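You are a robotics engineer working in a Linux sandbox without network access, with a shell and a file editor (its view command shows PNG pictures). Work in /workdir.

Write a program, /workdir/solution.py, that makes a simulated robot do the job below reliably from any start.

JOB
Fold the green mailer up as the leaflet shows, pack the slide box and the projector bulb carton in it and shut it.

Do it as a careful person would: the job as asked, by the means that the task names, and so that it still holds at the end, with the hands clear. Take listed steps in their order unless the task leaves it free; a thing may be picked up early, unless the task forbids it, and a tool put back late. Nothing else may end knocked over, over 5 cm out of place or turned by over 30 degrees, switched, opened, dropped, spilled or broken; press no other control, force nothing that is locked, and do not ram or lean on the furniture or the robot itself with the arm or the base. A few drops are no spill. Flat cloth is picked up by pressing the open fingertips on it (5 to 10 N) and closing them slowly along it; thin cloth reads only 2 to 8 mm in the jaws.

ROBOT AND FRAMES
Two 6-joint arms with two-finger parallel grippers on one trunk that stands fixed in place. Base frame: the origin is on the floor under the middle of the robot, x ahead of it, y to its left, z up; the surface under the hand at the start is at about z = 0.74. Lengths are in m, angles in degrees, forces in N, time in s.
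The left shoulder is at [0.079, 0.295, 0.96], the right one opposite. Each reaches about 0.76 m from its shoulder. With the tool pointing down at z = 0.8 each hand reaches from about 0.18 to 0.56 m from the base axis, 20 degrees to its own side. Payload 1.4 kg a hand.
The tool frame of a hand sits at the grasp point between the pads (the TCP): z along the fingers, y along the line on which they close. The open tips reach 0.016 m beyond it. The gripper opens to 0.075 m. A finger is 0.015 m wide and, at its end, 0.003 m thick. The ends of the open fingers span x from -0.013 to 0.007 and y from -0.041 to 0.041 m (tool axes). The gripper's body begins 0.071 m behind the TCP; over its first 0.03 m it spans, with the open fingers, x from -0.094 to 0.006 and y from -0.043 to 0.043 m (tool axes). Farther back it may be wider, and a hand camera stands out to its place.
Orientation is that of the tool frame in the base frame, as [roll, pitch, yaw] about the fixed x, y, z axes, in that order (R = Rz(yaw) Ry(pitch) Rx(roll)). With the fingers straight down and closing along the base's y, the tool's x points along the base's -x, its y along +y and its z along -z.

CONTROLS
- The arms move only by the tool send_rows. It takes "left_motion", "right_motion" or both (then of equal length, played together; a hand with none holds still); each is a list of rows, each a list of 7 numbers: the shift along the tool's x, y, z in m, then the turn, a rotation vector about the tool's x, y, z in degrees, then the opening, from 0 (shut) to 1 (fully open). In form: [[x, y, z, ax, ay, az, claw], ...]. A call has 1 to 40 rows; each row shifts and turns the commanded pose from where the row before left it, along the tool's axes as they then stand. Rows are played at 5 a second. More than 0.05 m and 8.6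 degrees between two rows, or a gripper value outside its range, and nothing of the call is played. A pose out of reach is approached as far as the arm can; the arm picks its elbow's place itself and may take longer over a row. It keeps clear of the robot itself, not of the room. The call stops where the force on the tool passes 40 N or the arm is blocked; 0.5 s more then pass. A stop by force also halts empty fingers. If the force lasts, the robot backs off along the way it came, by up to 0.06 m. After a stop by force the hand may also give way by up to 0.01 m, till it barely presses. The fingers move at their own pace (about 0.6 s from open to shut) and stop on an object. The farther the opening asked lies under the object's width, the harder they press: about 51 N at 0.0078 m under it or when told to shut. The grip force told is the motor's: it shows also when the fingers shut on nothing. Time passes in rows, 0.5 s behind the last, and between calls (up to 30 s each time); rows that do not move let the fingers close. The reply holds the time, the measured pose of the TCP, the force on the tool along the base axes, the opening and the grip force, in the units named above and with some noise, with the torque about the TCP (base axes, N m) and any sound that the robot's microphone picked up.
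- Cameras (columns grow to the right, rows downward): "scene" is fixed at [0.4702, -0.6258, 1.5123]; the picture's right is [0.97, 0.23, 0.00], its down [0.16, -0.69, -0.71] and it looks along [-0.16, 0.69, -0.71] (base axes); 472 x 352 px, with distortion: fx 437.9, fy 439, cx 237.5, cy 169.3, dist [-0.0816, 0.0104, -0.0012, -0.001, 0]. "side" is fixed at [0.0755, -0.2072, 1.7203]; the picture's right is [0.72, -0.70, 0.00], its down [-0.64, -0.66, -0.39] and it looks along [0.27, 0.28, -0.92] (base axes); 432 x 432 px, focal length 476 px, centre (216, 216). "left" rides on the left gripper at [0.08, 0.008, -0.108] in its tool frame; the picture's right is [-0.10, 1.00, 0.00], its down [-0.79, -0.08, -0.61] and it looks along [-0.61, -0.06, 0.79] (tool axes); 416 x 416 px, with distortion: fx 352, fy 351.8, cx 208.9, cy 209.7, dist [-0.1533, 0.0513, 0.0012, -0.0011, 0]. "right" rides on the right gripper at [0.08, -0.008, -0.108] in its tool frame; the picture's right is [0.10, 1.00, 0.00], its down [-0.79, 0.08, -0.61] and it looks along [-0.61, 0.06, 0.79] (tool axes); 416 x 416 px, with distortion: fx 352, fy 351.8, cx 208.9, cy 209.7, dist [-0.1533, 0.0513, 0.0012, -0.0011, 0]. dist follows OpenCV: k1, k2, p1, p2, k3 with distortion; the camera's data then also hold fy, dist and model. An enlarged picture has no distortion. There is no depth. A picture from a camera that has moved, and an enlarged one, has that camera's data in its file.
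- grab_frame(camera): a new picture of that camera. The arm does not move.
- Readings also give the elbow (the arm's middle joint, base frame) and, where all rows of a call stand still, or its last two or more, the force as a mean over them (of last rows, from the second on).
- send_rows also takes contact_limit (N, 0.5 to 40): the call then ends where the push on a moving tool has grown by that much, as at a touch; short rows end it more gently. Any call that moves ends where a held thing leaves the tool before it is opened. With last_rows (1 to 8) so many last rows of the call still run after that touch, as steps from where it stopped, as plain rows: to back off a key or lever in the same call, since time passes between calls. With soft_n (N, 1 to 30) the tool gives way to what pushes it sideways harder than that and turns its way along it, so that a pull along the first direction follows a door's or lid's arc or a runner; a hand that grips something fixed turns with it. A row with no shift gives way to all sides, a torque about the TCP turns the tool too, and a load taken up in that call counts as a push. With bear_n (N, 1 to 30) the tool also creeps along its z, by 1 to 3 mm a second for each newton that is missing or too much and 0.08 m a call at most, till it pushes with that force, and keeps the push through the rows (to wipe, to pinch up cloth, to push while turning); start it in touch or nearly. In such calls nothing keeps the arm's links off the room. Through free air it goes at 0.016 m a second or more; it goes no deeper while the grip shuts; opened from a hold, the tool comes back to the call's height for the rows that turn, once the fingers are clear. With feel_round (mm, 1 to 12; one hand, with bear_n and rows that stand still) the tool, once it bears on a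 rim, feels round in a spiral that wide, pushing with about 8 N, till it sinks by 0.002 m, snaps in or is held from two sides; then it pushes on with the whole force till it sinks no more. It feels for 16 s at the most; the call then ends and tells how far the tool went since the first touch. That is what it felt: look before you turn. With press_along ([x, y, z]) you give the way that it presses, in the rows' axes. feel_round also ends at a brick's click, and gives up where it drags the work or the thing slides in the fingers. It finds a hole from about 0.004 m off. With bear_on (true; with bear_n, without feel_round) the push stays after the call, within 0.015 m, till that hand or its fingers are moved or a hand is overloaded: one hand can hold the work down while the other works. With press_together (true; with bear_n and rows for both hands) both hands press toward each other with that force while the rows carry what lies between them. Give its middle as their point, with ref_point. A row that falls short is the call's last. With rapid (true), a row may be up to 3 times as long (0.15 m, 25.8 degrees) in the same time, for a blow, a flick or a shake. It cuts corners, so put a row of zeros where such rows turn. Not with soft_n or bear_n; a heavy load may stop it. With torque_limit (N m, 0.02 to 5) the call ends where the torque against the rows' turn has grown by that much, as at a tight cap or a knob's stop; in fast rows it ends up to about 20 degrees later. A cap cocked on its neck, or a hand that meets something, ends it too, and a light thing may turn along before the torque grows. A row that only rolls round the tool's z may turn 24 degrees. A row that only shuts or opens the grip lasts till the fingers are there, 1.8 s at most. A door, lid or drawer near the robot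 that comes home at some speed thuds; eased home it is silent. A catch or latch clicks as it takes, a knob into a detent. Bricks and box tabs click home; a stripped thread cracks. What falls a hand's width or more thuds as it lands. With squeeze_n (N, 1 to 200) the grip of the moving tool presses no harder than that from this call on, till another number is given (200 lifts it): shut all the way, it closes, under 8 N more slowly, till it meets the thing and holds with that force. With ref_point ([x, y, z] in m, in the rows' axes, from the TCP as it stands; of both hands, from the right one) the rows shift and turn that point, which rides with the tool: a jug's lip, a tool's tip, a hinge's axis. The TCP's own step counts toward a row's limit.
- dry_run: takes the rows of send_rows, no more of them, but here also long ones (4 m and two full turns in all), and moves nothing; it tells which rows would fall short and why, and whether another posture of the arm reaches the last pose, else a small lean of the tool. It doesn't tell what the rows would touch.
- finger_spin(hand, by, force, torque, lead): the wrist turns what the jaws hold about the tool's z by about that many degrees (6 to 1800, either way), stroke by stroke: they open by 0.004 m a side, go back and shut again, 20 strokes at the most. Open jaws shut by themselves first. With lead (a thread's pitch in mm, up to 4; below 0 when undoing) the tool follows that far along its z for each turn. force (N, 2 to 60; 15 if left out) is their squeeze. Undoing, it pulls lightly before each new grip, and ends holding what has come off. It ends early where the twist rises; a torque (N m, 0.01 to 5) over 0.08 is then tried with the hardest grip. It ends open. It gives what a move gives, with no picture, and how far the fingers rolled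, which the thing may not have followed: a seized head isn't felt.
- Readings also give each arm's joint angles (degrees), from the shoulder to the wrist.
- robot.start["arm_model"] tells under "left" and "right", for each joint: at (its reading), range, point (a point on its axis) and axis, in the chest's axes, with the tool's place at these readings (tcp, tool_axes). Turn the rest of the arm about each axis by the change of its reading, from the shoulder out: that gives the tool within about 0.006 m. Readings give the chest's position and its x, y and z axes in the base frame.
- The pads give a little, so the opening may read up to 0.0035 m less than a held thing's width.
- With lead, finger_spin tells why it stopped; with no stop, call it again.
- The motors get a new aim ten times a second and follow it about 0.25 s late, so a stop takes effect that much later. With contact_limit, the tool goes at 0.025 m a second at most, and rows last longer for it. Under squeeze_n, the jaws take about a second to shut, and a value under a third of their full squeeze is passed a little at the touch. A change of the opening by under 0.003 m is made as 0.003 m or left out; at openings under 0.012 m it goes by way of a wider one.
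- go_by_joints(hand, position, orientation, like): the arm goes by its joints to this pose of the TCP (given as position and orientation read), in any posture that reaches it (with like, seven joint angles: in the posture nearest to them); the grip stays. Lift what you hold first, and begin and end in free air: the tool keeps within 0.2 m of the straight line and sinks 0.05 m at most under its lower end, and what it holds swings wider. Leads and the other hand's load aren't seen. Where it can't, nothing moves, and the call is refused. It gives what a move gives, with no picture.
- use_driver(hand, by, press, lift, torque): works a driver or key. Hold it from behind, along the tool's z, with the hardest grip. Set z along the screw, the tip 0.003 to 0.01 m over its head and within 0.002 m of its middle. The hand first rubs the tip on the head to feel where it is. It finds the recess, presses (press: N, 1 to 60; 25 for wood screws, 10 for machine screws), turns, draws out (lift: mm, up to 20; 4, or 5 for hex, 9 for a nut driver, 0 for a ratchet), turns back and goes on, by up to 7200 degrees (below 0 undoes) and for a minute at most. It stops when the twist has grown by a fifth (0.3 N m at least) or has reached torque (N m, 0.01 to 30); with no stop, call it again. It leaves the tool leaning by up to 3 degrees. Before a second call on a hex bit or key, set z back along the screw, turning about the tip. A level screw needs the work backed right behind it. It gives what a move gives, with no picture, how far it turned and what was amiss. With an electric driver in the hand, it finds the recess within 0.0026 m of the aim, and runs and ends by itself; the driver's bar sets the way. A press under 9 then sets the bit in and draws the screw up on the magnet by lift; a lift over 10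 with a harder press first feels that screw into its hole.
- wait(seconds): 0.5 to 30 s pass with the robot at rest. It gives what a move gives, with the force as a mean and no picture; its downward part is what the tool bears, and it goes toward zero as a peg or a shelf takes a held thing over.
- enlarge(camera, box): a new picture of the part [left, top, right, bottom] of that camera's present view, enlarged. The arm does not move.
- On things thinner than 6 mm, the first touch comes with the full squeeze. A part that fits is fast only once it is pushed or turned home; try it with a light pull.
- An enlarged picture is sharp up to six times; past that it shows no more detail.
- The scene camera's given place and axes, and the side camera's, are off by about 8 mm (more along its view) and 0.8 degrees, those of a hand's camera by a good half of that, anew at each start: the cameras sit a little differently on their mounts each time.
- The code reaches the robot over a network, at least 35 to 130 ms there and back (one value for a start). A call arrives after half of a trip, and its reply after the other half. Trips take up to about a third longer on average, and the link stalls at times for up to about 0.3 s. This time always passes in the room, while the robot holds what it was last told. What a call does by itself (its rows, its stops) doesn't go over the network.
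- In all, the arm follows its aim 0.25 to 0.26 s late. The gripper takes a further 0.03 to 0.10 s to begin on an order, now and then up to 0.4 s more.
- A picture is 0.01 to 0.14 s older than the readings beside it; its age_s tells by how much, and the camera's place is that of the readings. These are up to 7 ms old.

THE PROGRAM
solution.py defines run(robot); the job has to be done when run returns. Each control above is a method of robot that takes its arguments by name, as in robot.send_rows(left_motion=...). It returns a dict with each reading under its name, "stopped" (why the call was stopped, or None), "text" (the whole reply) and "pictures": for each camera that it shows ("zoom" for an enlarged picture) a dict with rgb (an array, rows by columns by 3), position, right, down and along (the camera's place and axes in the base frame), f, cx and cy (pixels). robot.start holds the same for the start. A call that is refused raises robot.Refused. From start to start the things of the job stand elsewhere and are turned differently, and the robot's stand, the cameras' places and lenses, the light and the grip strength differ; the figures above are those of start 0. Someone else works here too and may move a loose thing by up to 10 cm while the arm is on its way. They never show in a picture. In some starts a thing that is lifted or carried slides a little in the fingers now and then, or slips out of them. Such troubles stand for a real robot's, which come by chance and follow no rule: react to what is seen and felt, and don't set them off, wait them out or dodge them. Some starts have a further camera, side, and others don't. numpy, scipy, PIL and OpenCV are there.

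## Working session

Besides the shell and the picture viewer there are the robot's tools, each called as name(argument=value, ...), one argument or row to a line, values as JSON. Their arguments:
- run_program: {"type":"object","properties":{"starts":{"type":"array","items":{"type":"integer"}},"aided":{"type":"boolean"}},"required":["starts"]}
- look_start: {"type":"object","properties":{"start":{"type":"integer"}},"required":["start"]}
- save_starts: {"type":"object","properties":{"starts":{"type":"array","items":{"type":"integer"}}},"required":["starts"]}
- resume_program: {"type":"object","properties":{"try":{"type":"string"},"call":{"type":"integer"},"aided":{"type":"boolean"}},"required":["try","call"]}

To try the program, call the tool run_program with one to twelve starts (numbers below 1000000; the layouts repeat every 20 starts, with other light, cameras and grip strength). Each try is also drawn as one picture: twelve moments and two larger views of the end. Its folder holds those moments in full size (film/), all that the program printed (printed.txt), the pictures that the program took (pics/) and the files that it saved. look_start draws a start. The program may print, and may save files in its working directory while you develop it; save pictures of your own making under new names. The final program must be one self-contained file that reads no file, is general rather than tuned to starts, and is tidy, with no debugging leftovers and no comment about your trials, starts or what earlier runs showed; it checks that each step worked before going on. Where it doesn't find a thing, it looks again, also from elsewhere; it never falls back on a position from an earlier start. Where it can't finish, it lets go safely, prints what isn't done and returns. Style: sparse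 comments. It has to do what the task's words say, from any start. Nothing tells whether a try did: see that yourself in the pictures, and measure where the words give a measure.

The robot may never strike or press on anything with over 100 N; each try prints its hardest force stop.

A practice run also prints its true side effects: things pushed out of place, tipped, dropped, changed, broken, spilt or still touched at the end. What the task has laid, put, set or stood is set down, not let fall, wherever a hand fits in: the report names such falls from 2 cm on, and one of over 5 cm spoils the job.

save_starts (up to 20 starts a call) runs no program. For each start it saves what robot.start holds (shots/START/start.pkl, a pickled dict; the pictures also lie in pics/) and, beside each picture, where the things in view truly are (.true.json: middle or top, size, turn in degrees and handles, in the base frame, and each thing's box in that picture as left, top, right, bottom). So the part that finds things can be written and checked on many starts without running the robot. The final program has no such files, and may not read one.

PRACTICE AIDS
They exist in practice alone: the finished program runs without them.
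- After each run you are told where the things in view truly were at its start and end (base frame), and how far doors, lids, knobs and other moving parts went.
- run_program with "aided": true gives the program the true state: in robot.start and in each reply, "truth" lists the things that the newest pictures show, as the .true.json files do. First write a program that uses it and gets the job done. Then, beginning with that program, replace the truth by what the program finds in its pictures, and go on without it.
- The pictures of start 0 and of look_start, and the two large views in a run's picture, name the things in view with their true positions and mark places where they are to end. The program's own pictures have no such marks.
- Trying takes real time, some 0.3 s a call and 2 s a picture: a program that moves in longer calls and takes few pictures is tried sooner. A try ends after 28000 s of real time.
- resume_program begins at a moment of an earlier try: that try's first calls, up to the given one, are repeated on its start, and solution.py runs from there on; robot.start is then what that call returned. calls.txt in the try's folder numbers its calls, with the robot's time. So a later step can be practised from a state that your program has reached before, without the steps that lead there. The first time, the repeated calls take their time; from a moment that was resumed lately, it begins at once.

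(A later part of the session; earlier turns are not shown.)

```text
truly, at the end (base frame, m): green mailer middle [0.364, 0.015, 0.741], turned -91.0 degrees; slide box middle [0.366, 0.015, 0.752], turned 90.0 degrees; green mailer inside top [0.368, 0.015, 0.743], turned -91.0 degrees; projector bulb carton middle [0.365, 0.014, 0.771], turned 90.0 degrees; cartridge fuse middle [0.271, -0.38, 0.761], turned -90.0 degrees; cartridge fuse middle [0.319, -0.38, 0.761], turned -90.0 degrees; main plug middle [0.39, -0.38, 0.772], turned -90.0 degrees; knurled panel nut middle [0.21, -0.409, 0.755], turned -90.0 degrees; fuse parts board middle [0.3, -0.38, 0.752], turned -90.0 degrees; knurled panel nut middle [0.21, -0.351, 0.755], turned -90.0 degrees; panel cover middle [0.208, -0.63, 0.751], turned -90.0 degrees; scrap tray middle [0.4, 0.615, 0.754], turned -90.0 degrees; fuse panel middle [0.375, -0.63, 0.763], turned -90.0 degrees; worn impeller middle [0.22, 0.66, 0.753], turned -90.0 degrees; green mailer left wall top middle [0.365, 0.095, 0.807], turned to 86.2 degrees (shut 90.0, open 0.0); green mailer left front ear middle [0.336, 0.095, 0.773], turned to 89.5 degrees (shut 90.0, open 0.0)
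truly, parts that move: green mailer left front ear turns from 90 (shut) to 0 (open) degrees: -0 at the start, -15 to 172 on the way, 89.5 at the end; green mailer right back ear turns from 90 (shut) to 0 (open) degrees: 0 at the start, -34 to 172 on the way, 89.5 at the end; green mailer front wall turns from 90 (shut) to 0 (open) degrees: 0 at the start, 0 to 143.7 on the way, 89.3 at the end; green mailer right wall top turns from 90 (shut) to 0 (open) degrees: -0 at the start, -1.1 to 98.2 on the way, 84.2 at the end; green mailer right outer wall turns from 90 (shut) to 0 (open) degrees: -0 at the start, -8.8 to 90.5 on the way, 89.6 at the end; green mailer right inner wall turns from 90 (shut) to 0 (open) degrees: -0 at the start, -0 to 109.5 on the way, 95.1 at the end; green mailer right lid wing turns from 90 (shut) to 0 (open) degrees: 0 at the start, -0.1 to 166.6 on the way, 93.5 at the end; green mailer left outer wall turns from 90 (shut) to 0 (open) degrees: -0 at the start, -0.8 to 90.5 on the way, 89.6 at the end

start 167: the program ran to its end; ended at 949 s after 673 calls; force stops 0; side effects: none; picture: runs/150_start167/film.png
truly, at the start (base frame, m): green mailer middle [0.281, 0.054, 0.741], turned -128.0 degrees; slide box middle [0.606, 0.295, 0.749], turned -17.0 degrees; green mailer inside top [0.284, 0.051, 0.743], turned -128.0 degrees; projector bulb carton middle [0.473, -0.245, 0.749], turned -37.0 degrees; knurled panel nut middle [0.26, -0.451, 0.755], turned -90.0 degrees; cartridge fuse middle [0.321, -0.48, 0.761], turned -90.0 degrees; knurled panel nut middle [0.26, -0.509, 0.755], turned -90.0 degrees; worn impeller middle [0.27, 0.56, 0.753], turned -90.0 degrees; cartridge fuse middle [0.369,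 -0.48, 0.761], turned -90.0 degrees; pump strainer middle [0.375, 0.75, 0.904], turned -90.0 degrees; fuse parts board middle [0.35, -0.48, 0.752], turned -90.0 degrees; pump housing middle [0.384, 0.742, 0.869], turned -90.0 degrees; pump gasket middle [0.375, 0.75, 0.841], turned -90.0 degrees; main plug middle [0.44, -0.48, 0.772], turned -90.0 degrees; steel wing nut middle [0.437, 0.75, 0.917], turned -90.0 degrees; scrap tray middle [0.45, 0.515, 0.754], turned -90.0 degrees
truly, at the end (base frame, m): green mailer middle [0.364, 0.016, 0.741], turned -87.0 degrees; slide box middle [0.363, 0.017, 0.752], turned -87.0 degrees; green mailer inside top [0.368, 0.016, 0.743], turned -87.0 degrees; projector bulb carton middle [0.365, 0.016, 0.771], turned 93.0 degrees; knurled panel nut middle [0.26, -0.451, 0.755], turned -90.0 degrees; cartridge fuse middle [0.321, -0.48, 0.761], turned -90.0 degrees; knurled panel nut middle [0.26, -0.509, 0.755], turned -90.0 degrees; cartridge fuse middle [0.369, -0.48, 0.761], turned -90.0 degrees; fuse parts board middle [0.35, -0.48, 0.752], turned -90.0 degrees; main plug middle [0.44, -0.48, 0.772], turned -90.0 degrees; worn impeller middle [0.27, 0.56, 0.753], turned -90.0 degrees; scrap tray middle [0.45, 0.515, 0.754], turned -90.0 degrees; pump strainer middle [0.375, 0.75, 0.904], turned -90.0 degrees; pump housing middle [0.384, 0.742, 0.869], turned -90.0 degrees; green mailer left wall top middle [0.359, 0.096, 0.807], turned to 85.1 degrees (shut 90.0, open 0.0); pump gasket middle [0.375, 0.75, 0.841], turned -90.0 degrees
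truly, parts that move: green mailer left front ear turns from 90 (shut) to 0 (open) degrees: -0 at the start, -27.8 to 172 on the way, 89.5 at the end; green mailer left inner wall turns from 90 (shut) to 0 (open) degrees: -0 at the start, -0 to 110.2 on the way, 94.3 at the end; green mailer left wall top turns from 90 (shut) to 0 (open) degrees: -0 at the start, -0.1 to 89.7 on the way, 85.1 at the end; green mailer back wall turns from 90 (shut) to 0 (open) degrees: -0 at the start, -0 to 99.6 on the way, 91.2 at the end; green mailer left back ear turns from 90 (shut) to 0 (open) degrees: 0 at the start, -15.2 to 169 on the way, 89.5 at the end; green mailer lid turns from 90 (shut) to 0 (open) degrees: -0 at the start, -7.2 to 91.5 on the way, 91.5 at the end; green mailer left lid wing turns from 90 (shut) to 0 (open) degrees: 0 at the start, -2.1 to 172 on the way, 97 at the end; green mailer left outer wall turns from 90 (shut) to 0 (open) degrees: -0 at the start, -0.3 to 90.6 on the way, 89.6 at the end

start 168: the program ran to its end; ended at 862 s after 610 calls; force stops 0; side effects: none; picture: runs/150_start168/film.png
truly, at the start (base frame, m): green mailer middle [0.279, -0.001, 0.741], turned -83.0 degrees; slide box middle [0.383, 0.339, 0.749], turned -109.0 degrees; green mailer inside top [0.283, 0.0, 0.743], turned -83.0 degrees; projector bulb carton middle [0.42, -0.165, 0.749], turned -68.0 degrees; cartridge fuse middle [0.271, -0.38, 0.761], turned -90.0 degrees; cartridge fuse middle [0.319, -0.38, 0.761], turned -90.0 degrees; knurled panel nut middle [0.21, -0.409, 0.755], turned -90.0 degrees; main plug middle [0.39, -0.38, 0.772], turned -90.0 degrees; green mailer left wall top middle [0.261, 0.15, 0.741],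 turned to -0.0 degrees (shut 90.0, open 0.0); green mailer left outer wall middle [0.265, 0.114, 0.741], turned to -0.0 degrees (shut 90.0, open 0.0); fuse parts board middle [0.3, -0.38, 0.752], turned -90.0 degrees; green mailer left back ear middle [0.349, 0.111, 0.741], turned to 0.0 degrees (shut 90.0, open 0.0); green mailer left inner wall middle [0.256, 0.185, 0.741], turned to -0.0 degrees (shut 90.0, open 0.0); knurled panel nut middle [0.21, -0.351, 0.755], turned -90.0 degrees; green mailer left front ear middle [0.185, 0.091, 0.741], turned to -0.0 degrees (shut 90.0, open 0.0); green mailer left lid wing middle [0.432, 0.115, 0.741], turned to 0.0 degrees (shut 90.0, open 0.0)
truly, at the end (base frame, m): green mailer middle [0.383, 0.013, 0.741], turned -93.0 degrees; projector bulb carton middle [0.389, 0.009, 0.771], turned 88.0 degrees; cartridge fuse middle [0.271, -0.38, 0.761], turned -90.0 degrees; cartridge fuse middle [0.319, -0.38, 0.761], turned -90.0 degrees; knurled panel nut middle [0.21, -0.409, 0.755], turned -90.0 degrees; main plug middle [0.39, -0.38, 0.772], turned -90.0 degrees; fuse parts board middle [0.3, -0.38, 0.752], turned -90.0 degrees; knurled panel nut middle [0.21, -0.351, 0.755], turned -90.0 degrees; scrap tray middle [0.4, 0.615, 0.754], turned -90.0 degrees; panel cover middle [0.208, -0.63, 0.751], turned -90.0 degrees; fuse panel middle [0.375, -0.63, 0.763], turned -90.0 degrees; worn impeller middle [0.22, 0.66, 0.753], turned -90.0 degrees; steel wing nut middle [0.294, 0.796, 0.917], turned -90.0 degrees; green mailer left wall top middle [0.388, 0.093, 0.807], turned to 80.3 degrees (shut 90.0, open 0.0); green mailer left outer wall middle [0.388, 0.097, 0.774], turned to 89.6 degrees (shut 90.0, open 0.0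); fuse panel leaflet middle [0.589, -0.63, 0.873], turned -90.0 degrees
truly, parts that move: green mailer left wall top turns from 90 (shut) to 0 (open) degrees: -0 at the start, -0 to 89.4 on the way, 80.3 at the end; green mailer left outer wall turns from 90 (shut) to 0 (open) degrees: -0 at the start, -0.2 to 90.5 on the way, 89.6 at the end; green mailer left back ear turns from 90 (shut) to 0 (open) degrees: 0 at the start, -14.6 to 172 on the way, 89.5 at the end; green mailer left inner wall turns from 90 (shut) to 0 (open) degrees: -0 at the start, -0 to 110.2 on the way, 99 at the end; green mailer left front ear turns from 90 (shut) to 0 (open) degrees: -0 at the start, -21.6 to 172 on the way, 89.5 at the end; green mailer left lid wing turns from 90 (shut) to 0 (open) degrees: 0 at the start, 0 to 172 on the way, 97.2 at the end; green mailer right inner wall turns from 90 (shut) to 0 (open) degrees: -0 at the start, -0 to 109.8 on the way, 96.5 at the end; green mailer back wall turns from 90 (shut) to 0 (open) degrees: -0 at the start, -0 to 94.6 on the way, 91.1 at the end

start 169: the program ran to its end; ended at 856 s after 600 calls; force stops 0; side effects: none; picture: runs/150_start169/film.png
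truly, at the start (base frame, m): green mailer middle [0.37, 0.002, 0.741], turned -107.0 degrees; slide box middle [0.516, 0.308, 0.749], turned -102.0 degrees; green mailer inside top [0.374, 0.001, 0.743], turned -107.0 degrees; projector bulb carton middle [0.555, -0.176, 0.749], turned -148.0 degrees; knurled panel nut middle [0.31, -0.409, 0.755], turned -90.0 degrees; cartridge fuse middle [0.371, -0.38, 0.761], turned -90.0 degrees; cartridge fuse middle [0.419, -0.38, 0.761], turned -90.0 degrees; panel cover middle [0.308, -0.63, 0.751], turned -90.0 degrees; knurled panel nut middle [0.31, -0.351, 0.755], turned -90.0 degrees; fuse parts board middle [0.4, -0.38, 0.752], turned -90.0 degrees; main plug middle [0.49, -0.38, 0.772], turned -90.0 degrees; fuse panel middle [0.475, -0.63, 0.763], turned -90.0 degrees; green mailer left front ear middle [0.322, 0.125, 0.741], turned to -0.0 degrees (shut 90.0, open 0.0); green mailer front wall middle [0.29, 0.027, 0.741], turned to 0.0 degrees (shut 90.0, open 0.0); green mailer left outer wall middle [0.405, 0.113, 0.741], turned to -0.0 degrees (shut 90.0, open 0.0); green mailer left wall top middle [0.415, 0.147, 0.741], turned to -0.0 degrees (shut 90.0, open 0.0)
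truly, at the end (base frame, m): green mailer middle [0.377, 0.012, 0.741], turned -85.0 degrees; slide box middle [0.382, 0.012, 0.752], turned 94.0 degrees; green mailer inside top [0.381, 0.013, 0.743], turned -85.0 degrees; projector bulb carton middle [0.381, 0.011, 0.771], turned -85.0 degrees; knurled panel nut middle [0.31, -0.409, 0.755], turned -90.0 degrees; knurled panel nut middle [0.31, -0.351, 0.755], turned -90.0 degrees; cartridge fuse middle [0.371, -0.38, 0.761], turned -90.0 degrees; cartridge fuse middle [0.419, -0.38, 0.761], turned -90.0 degrees; fuse parts board middle [0.4, -0.38, 0.752], turned -90.0 degrees; main plug middle [0.49, -0.38, 0.772], turned -90.0 degrees; panel cover middle [0.308, -0.63, 0.751], turned -90.0 degrees; worn impeller middle [0.32, 0.66, 0.753], turned -90.0 degrees; scrap tray middle [0.5, 0.615, 0.754], turned -90.0 degrees; fuse panel middle [0.475, -0.63, 0.763], turned -90.0 degrees; green mailer left wall top middle [0.371, 0.092, 0.807], turned to 80.4 degrees (shut 90.0, open 0.0); green mailer left outer wall middle [0.37, 0.096, 0.774], turned to 89.6 degrees (shut 90.0, open 0.0)
truly, parts that move: green mailer left front ear turns from 90 (shut) to 0 (open) degrees: -0 at the start, -14.1 to 171.7 on the way, 89.5 at the end; green mailer front wall turns from 90 (shut) to 0 (open) degrees: 0 at the start, 0 to 143.3 on the way, 89.2 at the end; green mailer left outer wall turns from 90 (shut) to 0 (open) degrees: -0 at the start, -0.7 to 90.5 on the way, 89.6 at the end; green mailer left wall top turns from 90 (shut) to 0 (open) degrees: -0 at the start, -0 to 89.6 on the way, 80.4 at the end; green mailer right inner wall turns from 90 (shut) to 0 (open) degrees: -0 at the start, -0 to 110.4 on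 the way, 97.3 at the end; green mailer right wall top turns from 90 (shut) to 0 (open) degrees: -0 at the start, -0.9 to 98.3 on the way, 82 at the end; green mailer left inner wall turns from 90 (shut) to 0 (open) degrees: -0 at the start, -0.1 to 109.4 on the way, 98.9 at the end; green mailer back wall turns from 90 (shut) to 0 (open) degrees: -0 at the start, -0 to 100.4 on the way, 91.2 at the end

start 170: the program ran to its end; ended at 875 s after 605 calls; force stops 0; side effects: none; picture: runs/150_start170/film.png
truly, at the start (base frame, m): green mailer middle [0.383, -0.014, 0.741], turned -104.0 degrees; slide box middle [0.535, 0.141, 0.749], turned -19.0 degrees; green mailer inside top [0.387, -0.015, 0.743], turned -104.0 degrees; projector bulb carton middle [0.511, -0.297, 0.749], turned 53.0 degrees; knurled panel nut middle [0.36, -0.501, 0.755], turned -90.0 degrees; steel wing nut middle [0.444, 0.646, 0.917], turned -90.0 degrees; worn impeller middle [0.37, 0.51, 0.753], turned -90.0 degrees; knurled panel nut middle [0.36, -0.559, 0.755], turned -90.0 degrees; cartridge fuse middle [0.421, -0.53, 0.761], turned -90.0 degrees; cartridge fuse middle [0.469, -0.53, 0.761], turned -90.0 degrees; pump strainer middle [0.475, 0.7, 0.904], turned -90.0 degrees; fuse parts board middle [0.45, -0.53, 0.752], turned -90.0 degrees; pump housing middle [0.484, 0.692, 0.869], turned -90.0 degrees; pump gasket middle [0.475, 0.7, 0.841], turned -90.0 degrees; steel wing nut middle [0.444, 0.754, 0.917], turned -90.0 degrees; scrap tray middle [0.55, 0.465, 0.754], turned -90.0 degrees
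truly, at the end (base frame, m): green mailer middle [0.356, 0.019, 0.741], turned -86.0 degrees; slide box middle [0.357, 0.016, 0.752], turned -90.0 degrees; green mailer inside top [0.36, 0.019, 0.743], turned -86.0 degrees; projector bulb carton middle [0.36, 0.018, 0.771], turned 94.0 degrees; knurled panel nut middle [0.36, -0.501, 0.755], turned -90.0 degrees; worn impeller middle [0.37, 0.51, 0.753], turned -90.0 degrees; knurled panel nut middle [0.36, -0.559, 0.755], turned -90.0 degrees; cartridge fuse middle [0.421, -0.53, 0.761], turned -90.0 degrees; steel wing nut middle [0.444, 0.646, 0.917], turned -90.0 degrees; cartridge fuse middle [0.469, -0.53, 0.761], turned -90.0 degrees; fuse parts board middle [0.45, -0.53, 0.752], turned -90.0 degrees; pump strainer middle [0.475, 0.7, 0.904], turned -90.0 degrees; main plug middle [0.54, -0.53, 0.772], turned -90.0 degrees; scrap tray middle [0.55, 0.465, 0.754], turned -90.0 degrees; pump housing middle [0.484, 0.692, 0.869], turned -90.0 degrees; green mailer left wall top middle [0.35, 0.099, 0.807], turned to 80.1 degrees (shut 90.0, open 0.0)
truly, parts that move: green mailer right inner wall turns from 90 (shut) to 0 (open) degrees: -0 at the start, -0.1 to 109.3 on the way, 96.2 at the end; green mailer right wall top turns from 90 (shut) to 0 (open) degrees: -0 at the start, -1.1 to 98.5 on the way, 83.2 at the end; green mailer left inner wall turns from 90 (shut) to 0 (open) degrees: -0 at the start, -0.2 to 110.3 on the way, 99.2 at the end; green mailer back wall turns from 90 (shut) to 0 (open) degrees: -0 at the start, -0 to 94.4 on the way, 91 at the end; green mailer right back ear turns from 90 (shut) to 0 (open) degrees: 0 at the start, -13.6 to 166.1 on the way, 89.5 at the end; green mailer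 front wall turns from 90 (shut) to 0 (open) degrees: 0 at the start, 0 to 142.3 on the way, 89.2 at the end; green mailer right outer wall turns from 90 (shut) to 0 (open) degrees: -0 at the start, -3.5 to 90.4 on the way, 89.6 at the end; green mailer left back ear turns from 90 (shut) to 0 (open) degrees: 0 at the start, -14 to 170.6 on the way, 89.5 at the end

start 171: the program ran to its end; ended at 880 s after 592 calls; force stops 0; side effects: none; picture: runs/150_start171/film.png
truly, at the start (base frame, m): green mailer middle [0.34, -0.076, 0.741], turned -68.0 degrees; slide box middle [0.517, 0.194, 0.749], turned 38.0 degrees; green mailer inside top [0.344, -0.074, 0.743], turned -68.0 degrees; projector bulb carton middle [0.588, -0.203, 0.749], turned -11.0 degrees; worn impeller middle [0.32, 0.51, 0.753], turned -90.0 degrees; pump strainer middle [0.425, 0.7, 0.904], turned -90.0 degrees; pump housing middle [0.434, 0.692, 0.869], turned -90.0 degrees; pump gasket middle [0.425, 0.7, 0.841], turned -90.0 degrees; green mailer right front ear middle [0.302, -0.202, 0.741], turned to -0.0 degrees (shut 90.0, open 0.0); scrap tray middle [0.5, 0.465, 0.754], turned -90.0 degrees; green mailer front wall middle [0.263, -0.107, 0.741], turned to 0.0 degrees (shut 90.0, open 0.0); pump motor middle [0.425, 0.7, 0.828], turned -90.0 degrees; green mailer right outer wall middle [0.384, -0.183, 0.741], turned to -0.0 degrees (shut 90.0, open 0.0); green mailer right wall top middle [0.397, -0.216, 0.741], turned to -0.0 degrees (shut 90.0, open 0.0); green mailer right inner wall middle [0.41, -0.249, 0.741], turned to -0.0 degrees (shut 90.0, open 0.0); green mailer right back ear middle [0.455, -0.14, 0.741], turned to 0.0 degrees (shut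 90.0, open 0.0)
truly, at the end (base frame, m): green mailer middle [0.363, 0.006, 0.741], turned -89.0 degrees; slide box middle [0.365, 0.007, 0.752], turned -89.0 degrees; green mailer inside top [0.367, 0.006, 0.743], turned -89.0 degrees; projector bulb carton middle [0.368, 0.006, 0.771], turned 91.0 degrees; knurled panel nut middle [0.31, -0.501, 0.755], turned -90.0 degrees; cartridge fuse middle [0.371, -0.53, 0.761], turned -90.0 degrees; knurled panel nut middle [0.31, -0.559, 0.755], turned -90.0 degrees; cartridge fuse middle [0.419, -0.53, 0.761], turned -90.0 degrees; fuse parts board middle [0.4, -0.53, 0.752], turned -90.0 degrees; main plug middle [0.49, -0.53, 0.772], turned -90.0 degrees; scrap tray middle [0.5, 0.465, 0.754], turned -90.0 degrees; pump strainer middle [0.425, 0.7, 0.904], turned -90.0 degrees; pump housing middle [0.434, 0.692, 0.869], turned -90.0 degrees; pump gasket middle [0.425, 0.7, 0.841], turned -90.0 degrees; pump motor middle [0.425, 0.7, 0.828], turned -90.0 degrees; green mailer left wall top middle [0.362, 0.086, 0.807], turned to 80.8 degrees (shut 90.0, open 0.0)
truly, parts that move: green mailer right front ear turns from 90 (shut) to 0 (open) degrees: -0 at the start, -15 to 172 on the way, 89.5 at the end; green mailer front wall turns from 90 (shut) to 0 (open) degrees: 0 at the start, 0 to 143.7 on the way, 89.2 at the end; green mailer right outer wall turns from 90 (shut) to 0 (open) degrees: -0 at the start, -1.1 to 90.5 on the way, 89.6 at the end; green mailer right wall top turns from 90 (shut) to 0 (open) degrees: -0 at the start, -1 to 98.3 on the way, 87.8 at the end; green mailer right inner wall turns from 90 (shut) to 0 (open) degrees: -0 at the start, -0 to 107.1 on the way, 91.5 at the end; green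 mailer right back ear turns from 90 (shut) to 0 (open) degrees: 0 at the start, -14 to 171.9 on the way, 89.5 at the end; green mailer back wall turns from 90 (shut) to 0 (open) degrees: -0 at the start, -0 to 101 on the way, 91.2 at the end; green mailer left back ear turns from 90 (shut) to 0 (open) degrees: 0 at the start, -14.5 to 170.6 on the way, 89.5 at the end
```

```bash
cd /workdir; for s in 160 161 162 163 164 165 166 167 168 169 170 171; do echo "### $s"; awk '/^INJECT/{q=1} q&&/Drawing/{p=1} p{print}' runs/150_start$s/log.txt | grep -v drift | sed -E 's/ (Lto|Lin|Rto|Rin|Lwi|Rwi)=[^ ]*//g' | cut -c1-110; done
```

```text
### 160
Drawing back, as the tuck may have missed the box.
 @604 locate [386 12] -3   li=92?
 @610 locate [384 12] -3   li=33? tu=68?
push 35 62 l [-15 4 140] e [-0 4 0] g68.6 
push 46 72 l [-21 4 116] e [4 6 1] g74.8 
push 53 86 l [-23 4 104] e [8 8 3] g68.9 
push 50 97 l [-18 4 106] e [10 9 1] g63.1 
push 42 106 l [-10 4 115] e [7 9 -1] g55.0 
push 35 114 l [-1 4 124] e [7 9 1] g46.9 
lower 46 l [-15 4 113] e [4 9 3] g34.3 
lower 52 l [-19 4 106] e [3 9 2] g34.3 
lower 58 l [-23 4 98] e [2 9 1] g34.5 
lower 65 l [-27 4 88] e [1 9 1] g34.5 
laid l [-27 4 88] e [-7 10 -8] g34.1 
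 @629 shut [386 14] -5   li=73 tu=99/104
 @634 shut [376 18] -3   li=82 tu=99
lid l [-64 10 66] e [-4 10 -2] g75.0 
 @643 locate [372 20] -2   li=90? tu=100?
== close 645 t=971
### 161
Drawing back, as the tuck may have missed the box.
 @546 locate [376 4] 1   li=40?
 @552 locate [374 5] 1   li=40? tu=66?
push 42 62 l [-20 4 129] e [-2 -0 -1] g71.7 
push 53 72 l [-27 4 108] e [1 0 -2] g74.8 
push 60 86 l [-27 4 95] e [7 2 2] g68.9 
push 57 97 l [-23 4 98] e [8 2 1] g63.3 
push 49 106 l [-15 4 108] e [5 3 -1] g54.9 
push 42 114 l [-8 4 118] e [4 2 -1] g47.0 
STOP in row 3 (left hand): the held thing left the tool; the commanded pose i go<against<lay_slack_lid<shut l 
lower 46 l [-15 4 113] e [2 2 0] g33.9 
lower 52 l [-19 4 106] e [2 2 -1] g33.9 
lower 58 l [-23 4 98] e [1 2 -3] g33.9 
lower 65 l [-27 4 88] e [2 2 -3] g33.9 
laid l [-27 4 88] e [-3 5 -10] g34.0 
 @572 shut [377 12] -0 E[-0 4 0]  li=74 tu=96/109
 @576 shut [372 17] -1 E[-2 4 0]  li=84 tu=96
lid l [-61 1 66] e [3 4 -1] g74.8 
 @586 locate [371 15] -1   li=90? tu=85?
== close 588 t=839
### 162
Drawing back, as the tuck may have missed the box.
 @567 locate [397 6] 1   li=36?
 @572 locate [394 6] 1   li=38? tu=69?
push 40 62 l [-18 4 133] e [2 1 -2] g72.0 
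push 51 72 l [-25 4 111] e [4 1 -3] g75.0 
push 58 86 l [-26 4 98] e [9 4 1] g72.1 
push 55 97 l [-21 4 100] e [10 4 0] g63.3 
push 47 106 l [-14 4 111] e [7 4 -2] g55.2 
push 40 114 l [-6 4 120] e [8 4 -0] g47.0 
STOP in row 3 (left hand): the held thing left the tool; the commanded pose i go<against<lay_slack_lid<shut l 
lower 46 l [-15 4 113] e [4 3 -1] g34.7 
lower 52 l [-19 4 106] e [4 3 -2] g34.7 
lower 58 l [-23 4 98] e [4 3 -3] g34.7 
lower 65 l [-27 4 88] e [4 3 -2] g34.6 
laid l [-27 4 88] e [-0 4 -9] g34.9 
 @592 shut [400 10] -1 E[1 4 1]  li=73 tu=96/108
 @595 shut [391 16] 1 E[-1 5 1]  li=83 tu=96
lid l [-61 4 66] e [7 3 -2] g75.0 
 @604 locate [390 13] 1   li=90? tu=85?
== close 606 t=878
### 163
Drawing back, as the tuck may have missed the box.
 @554 locate [374 0] 0   li=41?
 @559 locate [373 1] 0   li=40? tu=68?
push 42 62 l [-20 4 130] e [-2 1 -4] g71.9 
push 53 72 l [-26 4 108] e [2 3 -2] g74.9 
push 60 86 l [-27 4 96] e [7 3 1] g70.9 
push 57 97 l [-22 4 98] e [8 5 0] g63.4 
push 49 106 l [-15 4 108] e [7 4 -1] g55.4 
push 42 114 l [-7 4 118] e [7 4 -0] g47.5 
STOP in row 3 (left hand): the held thing left the tool; the commanded pose i go<against<lay_slack_lid<shut l 
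lower 46 l [-15 4 113] e [1 4 -2] g33.3 
lower 52 l [-19 4 106] e [2 4 -2] g33.3 
lower 58 l [-23 4 98] e [2 4 -2] g33.3 
lower 65 l [-27 4 88] e [2 4 -2] g33.3 
laid l [-27 4 88] e [-5 5 -10] g33.3 
 @579 shut [376 7] -1   li=73 tu=106
 @582 shut [369 13] -1 E[-2 7 1]  li=83 tu=106/95
lid l [-63 3 66] e [-2 3 -1] g74.9 
 @591 locate [365 10] -0   li=90? tu=86?
== close 593 t=846
### 164
Drawing back, as the tuck may have missed the box.
 @584 locate [388 -3] -1   li=38?
 @590 locate [385 -2] -1   li=36? tu=69?
push 38 62 l [-17 4 135] e [5 2 -1] g69.8 
push 49 72 l [-24 4 113] e [6 1 -2] g73.0 
push 56 86 l [-25 4 100] e [10 3 0] g70.0 
push 53 97 l [-20 4 102] e [10 4 0] g63.5 
push 45 106 l [-12 4 112] e [5 4 -2] g55.3 
push 38 114 l [-4 4 121] e [6 2 0] g47.0 
lower 46 l [-15 4 113] e [4 2 0] g35.5 
lower 52 l [-19 4 106] e [4 2 -0] g35.3 
lower 58 l [-23 4 98] e [4 3 -1] g35.2 
lower 65 l [-27 4 88] e [3 2 -0] g35.0 
STOP in row 3 (left hand): the held thing left the tool; the commanded pose i go<against<lay_slack_lid<shut l 
laid l [-27 4 88] e [-3 2 -9] g34.3 
 @611 shut [389 -1] -2   li=73 tu=106
 @615 shut [384 2] -2   li=89 tu=106/92
lid l [-62 4 66] e [-0 8 -2] g74.9 
 @625 locate [383 2] -3   li=90? tu=85?
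== close 627 t=877
### 165
Drawing back, as the tuck may have missed the box.
 @529 locate [384 2] 0   li=37?
 @535 locate [382 2] -0   li=37? tu=68?
push 39 62 l [-18 4 133] e [-1 2 -2] g72.1 
push 50 72 l [-25 4 111] e [2 3 -1] g75.0 
push 57 86 l [-26 4 99] e [7 4 2] g71.1 
push 54 97 l [-21 4 101] e [8 5 1] g63.6 
push 46 106 l [-13 4 111] e [8 5 -0] g55.8 
push 39 114 l [-5 4 120] e [9 5 1] g47.6 
STOP in row 3 (left hand): the held thing left the tool; the commanded pose i go<against<lay_slack_lid<shut l 
lower 46 l [-15 4 113] e [3 5 0] g34.8 
lower 52 l [-19 4 106] e [3 6 -3] g34.7 
lower 58 l [-23 4 98] e [2 6 -3] g34.7 
lower 65 l [-27 4 88] e [1 6 -4] g34.7 
laid l [-27 4 88] e [-5 5 -9] g33.3 
 @556 shut [385 4] -3   li=75 tu=98/106
 @560 shut [377 6] -1   li=87 tu=98/94
lid l [-63 6 66] e [-2 5 -2] g74.6 
 @570 locate [376 8] -1   li=90? tu=92?
== close 572 t=872
### 166
Drawing back, as the tuck has slipped from the fingers.
 @602 locate [362 3] 0   li=4?
 @608 locate [361 3] 1   li=4? tu=58?
engaged l [27 4 145] e [1 2 -5] g40.7 
lid 12 118 l [23 4 142] e [-3 2 -2] g36.1 
 @615 lay_lid [362 3] 1   li=15 tu=115
lid 29 118 l [2 4 131] e [-3 2 -3] g35.9 
 @620 lay_lid [362 3] 1   li=31 tu=115
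lid 45 118 l [-14 4 114] e [-3 2 -4] g35.4 
 @625 lay_lid [361 6] 1 E[-2 4 0]  li=52/47 tu=111/115
STOP in row 6 (left hand): the held thing left the tool; the commanded pose i go<move<lay_lid<lay_lid l [-28 6
laid l [-27 4 88] e [-6 6 -7] g34.3 
 @631 shut [364 10] -0   li=76/73 tu=96/103
 @635 shut [358 20] -0 E[-2 5 -0]  li=89 tu=96/91
lid l [-64 5 66] e [-2 2 -2] g75.0 
 @646 locate [355 17] -1   li=92? tu=83?
== close 648 t=935
### 167
Drawing back, as the tuck may have missed the box.
 @629 locate [376 12] 2   li=37?
 @635 locate [374 12] 2   li=36? tu=68?
push 38 62 l [-17 4 135] e [-1 1 0] g70.0 
push 49 72 l [-24 4 112] e [1 2 -1] g73.2 
push 56 86 l [-25 4 100] e [6 4 2] g70.4 
push 53 97 l [-21 4 102] e [8 6 3] g63.2 
push 45 106 l [-13 4 112] e [6 6 -1] g54.8 
push 38 114 l [-4 4 121] e [4 5 -1] g47.2 
lower 46 l [-15 4 113] e [-0 5 -2] g34.8 
lower 52 l [-19 4 106] e [-0 5 -1] g34.8 
lower 58 l [-23 4 98] e [-0 5 -1] g34.4 
STOP in row 3 (left hand): the held thing left the tool; the commanded pose i go<against<lay_slack_lid<shut l 
lower 65 l [-27 4 88] e [1 4 -1] g34.4 
laid l [-27 4 88] e [-5 5 -9] g34.0 
 @656 shut [375 13] 0   li=73 tu=106/109
 @661 shut [364 17] 2   li=85 tu=106/96
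lid l [-61 6 66] e [-0 5 -2] g75.2 
 @671 locate [357 20] 4   li=90? tu=85?
== close 673 t=948
### 168
Drawing back, as the tuck may have missed the box.
 @561 locate [345 10] -6 E[-45 3 -3] s0.2 li=0?
 @567 locate [387 5] -3   li=31?
 @572 locate [386 5] -3   li=31? tu=69
push 33 62 l [-12 4 143] e [-1 1 -1] g67.8 
push 44 72 l [-19 4 119] e [3 2 -3] g73.8 
push 51 86 l [-22 4 107] e [9 4 0] g71.1 
push 48 97 l [-17 4 108] e [10 4 -1] g63.3 
push 40 106 l [-8 4 118] e [6 5 -3] g54.9 
STOP in row 3 (left hand): the held thing left the tool; the commanded pose i go<against<lay_slack_lid<shut l 
push 33 114 l [1 4 126] e [11 5 1] g48.3 
lower 46 l [-15 4 113] e [4 4 -3] g35.7 
lower 52 l [-19 4 106] e [4 4 -2] g35.7 
lower 58 l [-23 4 98] e [4 4 -3] g35.4 
lower 65 l [-27 4 88] e [4 4 -4] g35.1 
STOP in row 3 (left hand): the held thing left the tool; the commanded pose i go<against<lay_slack_lid<shut l 
laid l [-27 4 88] e [-3 2 -8] g33.9 
 @594 shut [389 3] -4   li=74 tu=101/106
 @599 shut [382 10] -3   li=89 tu=101/91
lid l [-61 6 66] e [0 4 -2] g74.7 
 @608 locate [380 12] -3   li=90 tu=80?
== close 610 t=862
### 169
Drawing back, as the tuck may have missed the box.
 @558 locate [377 4] 3   li=40?
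 @563 locate [375 5] 3   li=39? tu=66?
push 41 62 l [-19 4 131] e [1 3 -1] g72.6 
push 52 72 l [-26 4 109] e [3 4 -2] g72.6 
push 59 86 l [-27 4 96] e [8 6 1] g69.7 
push 56 97 l [-22 4 99] e [9 6 1] g62.9 
push 48 106 l [-14 4 109] e [7 7 -1] g55.3 
push 41 114 l [-7 4 119] e [7 7 -1] g47.0 
STOP in row 3 (left hand): the held thing left the tool; the commanded pose i go<against<lay_slack_lid<shut l 
lower 46 l [-15 4 113] e [1 6 -3] g32.9 
lower 52 l [-19 4 106] e [1 7 -4] g32.9 
lower 58 l [-23 4 98] e [1 7 -5] g33.0 
lower 65 l [-27 4 88] e [2 6 -5] g33.0 
laid l [-27 4 88] e [-4 6 -10] g33.1 
 @584 shut [377 7] 1   li=75 tu=104/110
 @589 shut [369 10] 3   li=85 tu=104/95
lid l [-61 7 66] e [3 4 -2] g74.9 
 @598 locate [365 11] 5   li=89? tu=85?
== close 600 t=856
### 170
Drawing back, as the tuck may have missed the box.
 @565 locate [365 12] 3   li=38?
 @570 locate [365 11] 3   li=38? tu=67?
push 40 62 l [-18 4 132] e [-1 2 -1] g72.0 
push 51 72 l [-25 4 111] e [2 3 -1] g75.0 
push 58 86 l [-26 4 98] e [7 4 2] g72.0 
push 55 97 l [-21 4 100] e [9 5 2] g63.3 
push 47 106 l [-14 4 110] e [7 6 -1] g55.5 
push 40 114 l [-6 4 120] e [6 5 -1] g46.8 
lower 46 l [-15 4 113] e [2 4 -0] g34.8 
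lower 52 l [-19 4 106] e [1 4 -0] g34.8 
lower 58 l [-23 4 98] e [2 4 -0] g34.8 
lower 65 l [-27 4 88] e [1 4 -0] g34.5 
STOP in row 3 (left hand): the held thing left the tool; the commanded pose i go<against<lay_slack_lid<shut l 
laid l [-27 4 88] e [-6 4 -8] g33.6 
 @590 shut [367 12] 2   li=74 tu=103
 @594 shut [359 17] 3   li=89 tu=103/92
lid l [-63 6 66] e [-1 6 -2] g75.0 
 @603 locate [357 19] 4   li=89? tu=104?
== close 605 t=876
### 171
Drawing back, as the tuck has slipped from the fingers.
 @556 locate [368 -5] 0   li=3?
 @561 locate [366 -4] 0   li=4? tu=59?
engaged l [29 4 145] e [-2 3 -6] g40.5 
lid 12 118 l [24 4 142] e [-4 4 -1] g33.8 
 @567 lay_lid [366 -4] 0   li=16/12 tu=116
lid 28 118 l [3 4 131] e [-4 4 -2] g33.8 
 @570 lay_lid [366 0] 1   li=30 tu=116
lid 45 118 l [-14 4 114] e [-4 1 -3] g34.0 
 @574 lay_lid [366 -1] 1   li=47 tu=119/115
laid l [-27 4 88] e [-7 6 -10] g33.6 
 @578 shut [366 3] 0   li=73 tu=106
 @582 shut [361 5] 1   li=85 tu=106/95
lid l [-62 6 66] e [-3 7 -2] g75.0 
 @590 locate [361 6] 1   li=90? tu=86?
== close 592 t=880
```

```bash
cd /workdir && for s in 160 161 162 163 164 165 166 167 168 169 170 171; do echo "### $s $(awk '$1=="=="{printf "%s ", $3}' runs/150_start$s/log.txt)"; awk '/^INJECT/{exit} /Drawing|STOP|SHORT|TROUBLE/' runs/150_start$s/log.txt | cut -c1-200; done
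```

```text
### 160 62 118 174 197 290 362 425 479 519 572 645 
### 161 62 107 135 161 217 291 361 412 457 515 588 
STOP in row 7 (left hand): the force on the tool passed its limit at 40 N (th go<move<pry<step l [74 94 23] F[0 -0 22] q[37 62 63 76 109 42]
### 162 62 107 133 157 209 282 353 402 476 534 606 
STOP in row 5 (left hand): the held thing left the tool; the commanded pose i go<move<through<lay_in l [-45 241 34] F[3 -2 -0] q[17 22 124 32 91 -16]
Drawing back, as a move ended early (stopped in row 5 (left hand): the held thing left the tool; the commanded pose is now the measured one).
### 163 62 124 151 176 232 306 377 430 472 525 593 
### 164 62 120 147 172 237 311 382 437 480 551 627 
STOP in row 7 (left hand): the force on the tool passed its limit at 40 N (th go<move<pry<pry_front l [-85 72 25] F[-1 -2 30] q[39 59 70 78 75 -55]
### 165 62 98 124 148 204 279 347 398 443 498 572 
### 166 62 124 193 223 280 355 416 471 515 574 648 
### 167 62 111 179 204 284 359 430 485 533 586 673 
### 168 62 111 137 160 216 291 357 412 454 515 610 
STOP in row 2 (left hand): the held thing left the tool; the commanded pose i go<move<pry<pry_front l [-84 68 26] F[-2 2 1] q[41 59 70 77 76 -55]
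### 169 62 119 146 171 228 302 367 421 461 516 600 
### 170 62 100 143 168 230 304 374 425 470 527 605 
### 171 62 120 147 170 225 297 367 418 460 532 592 
```

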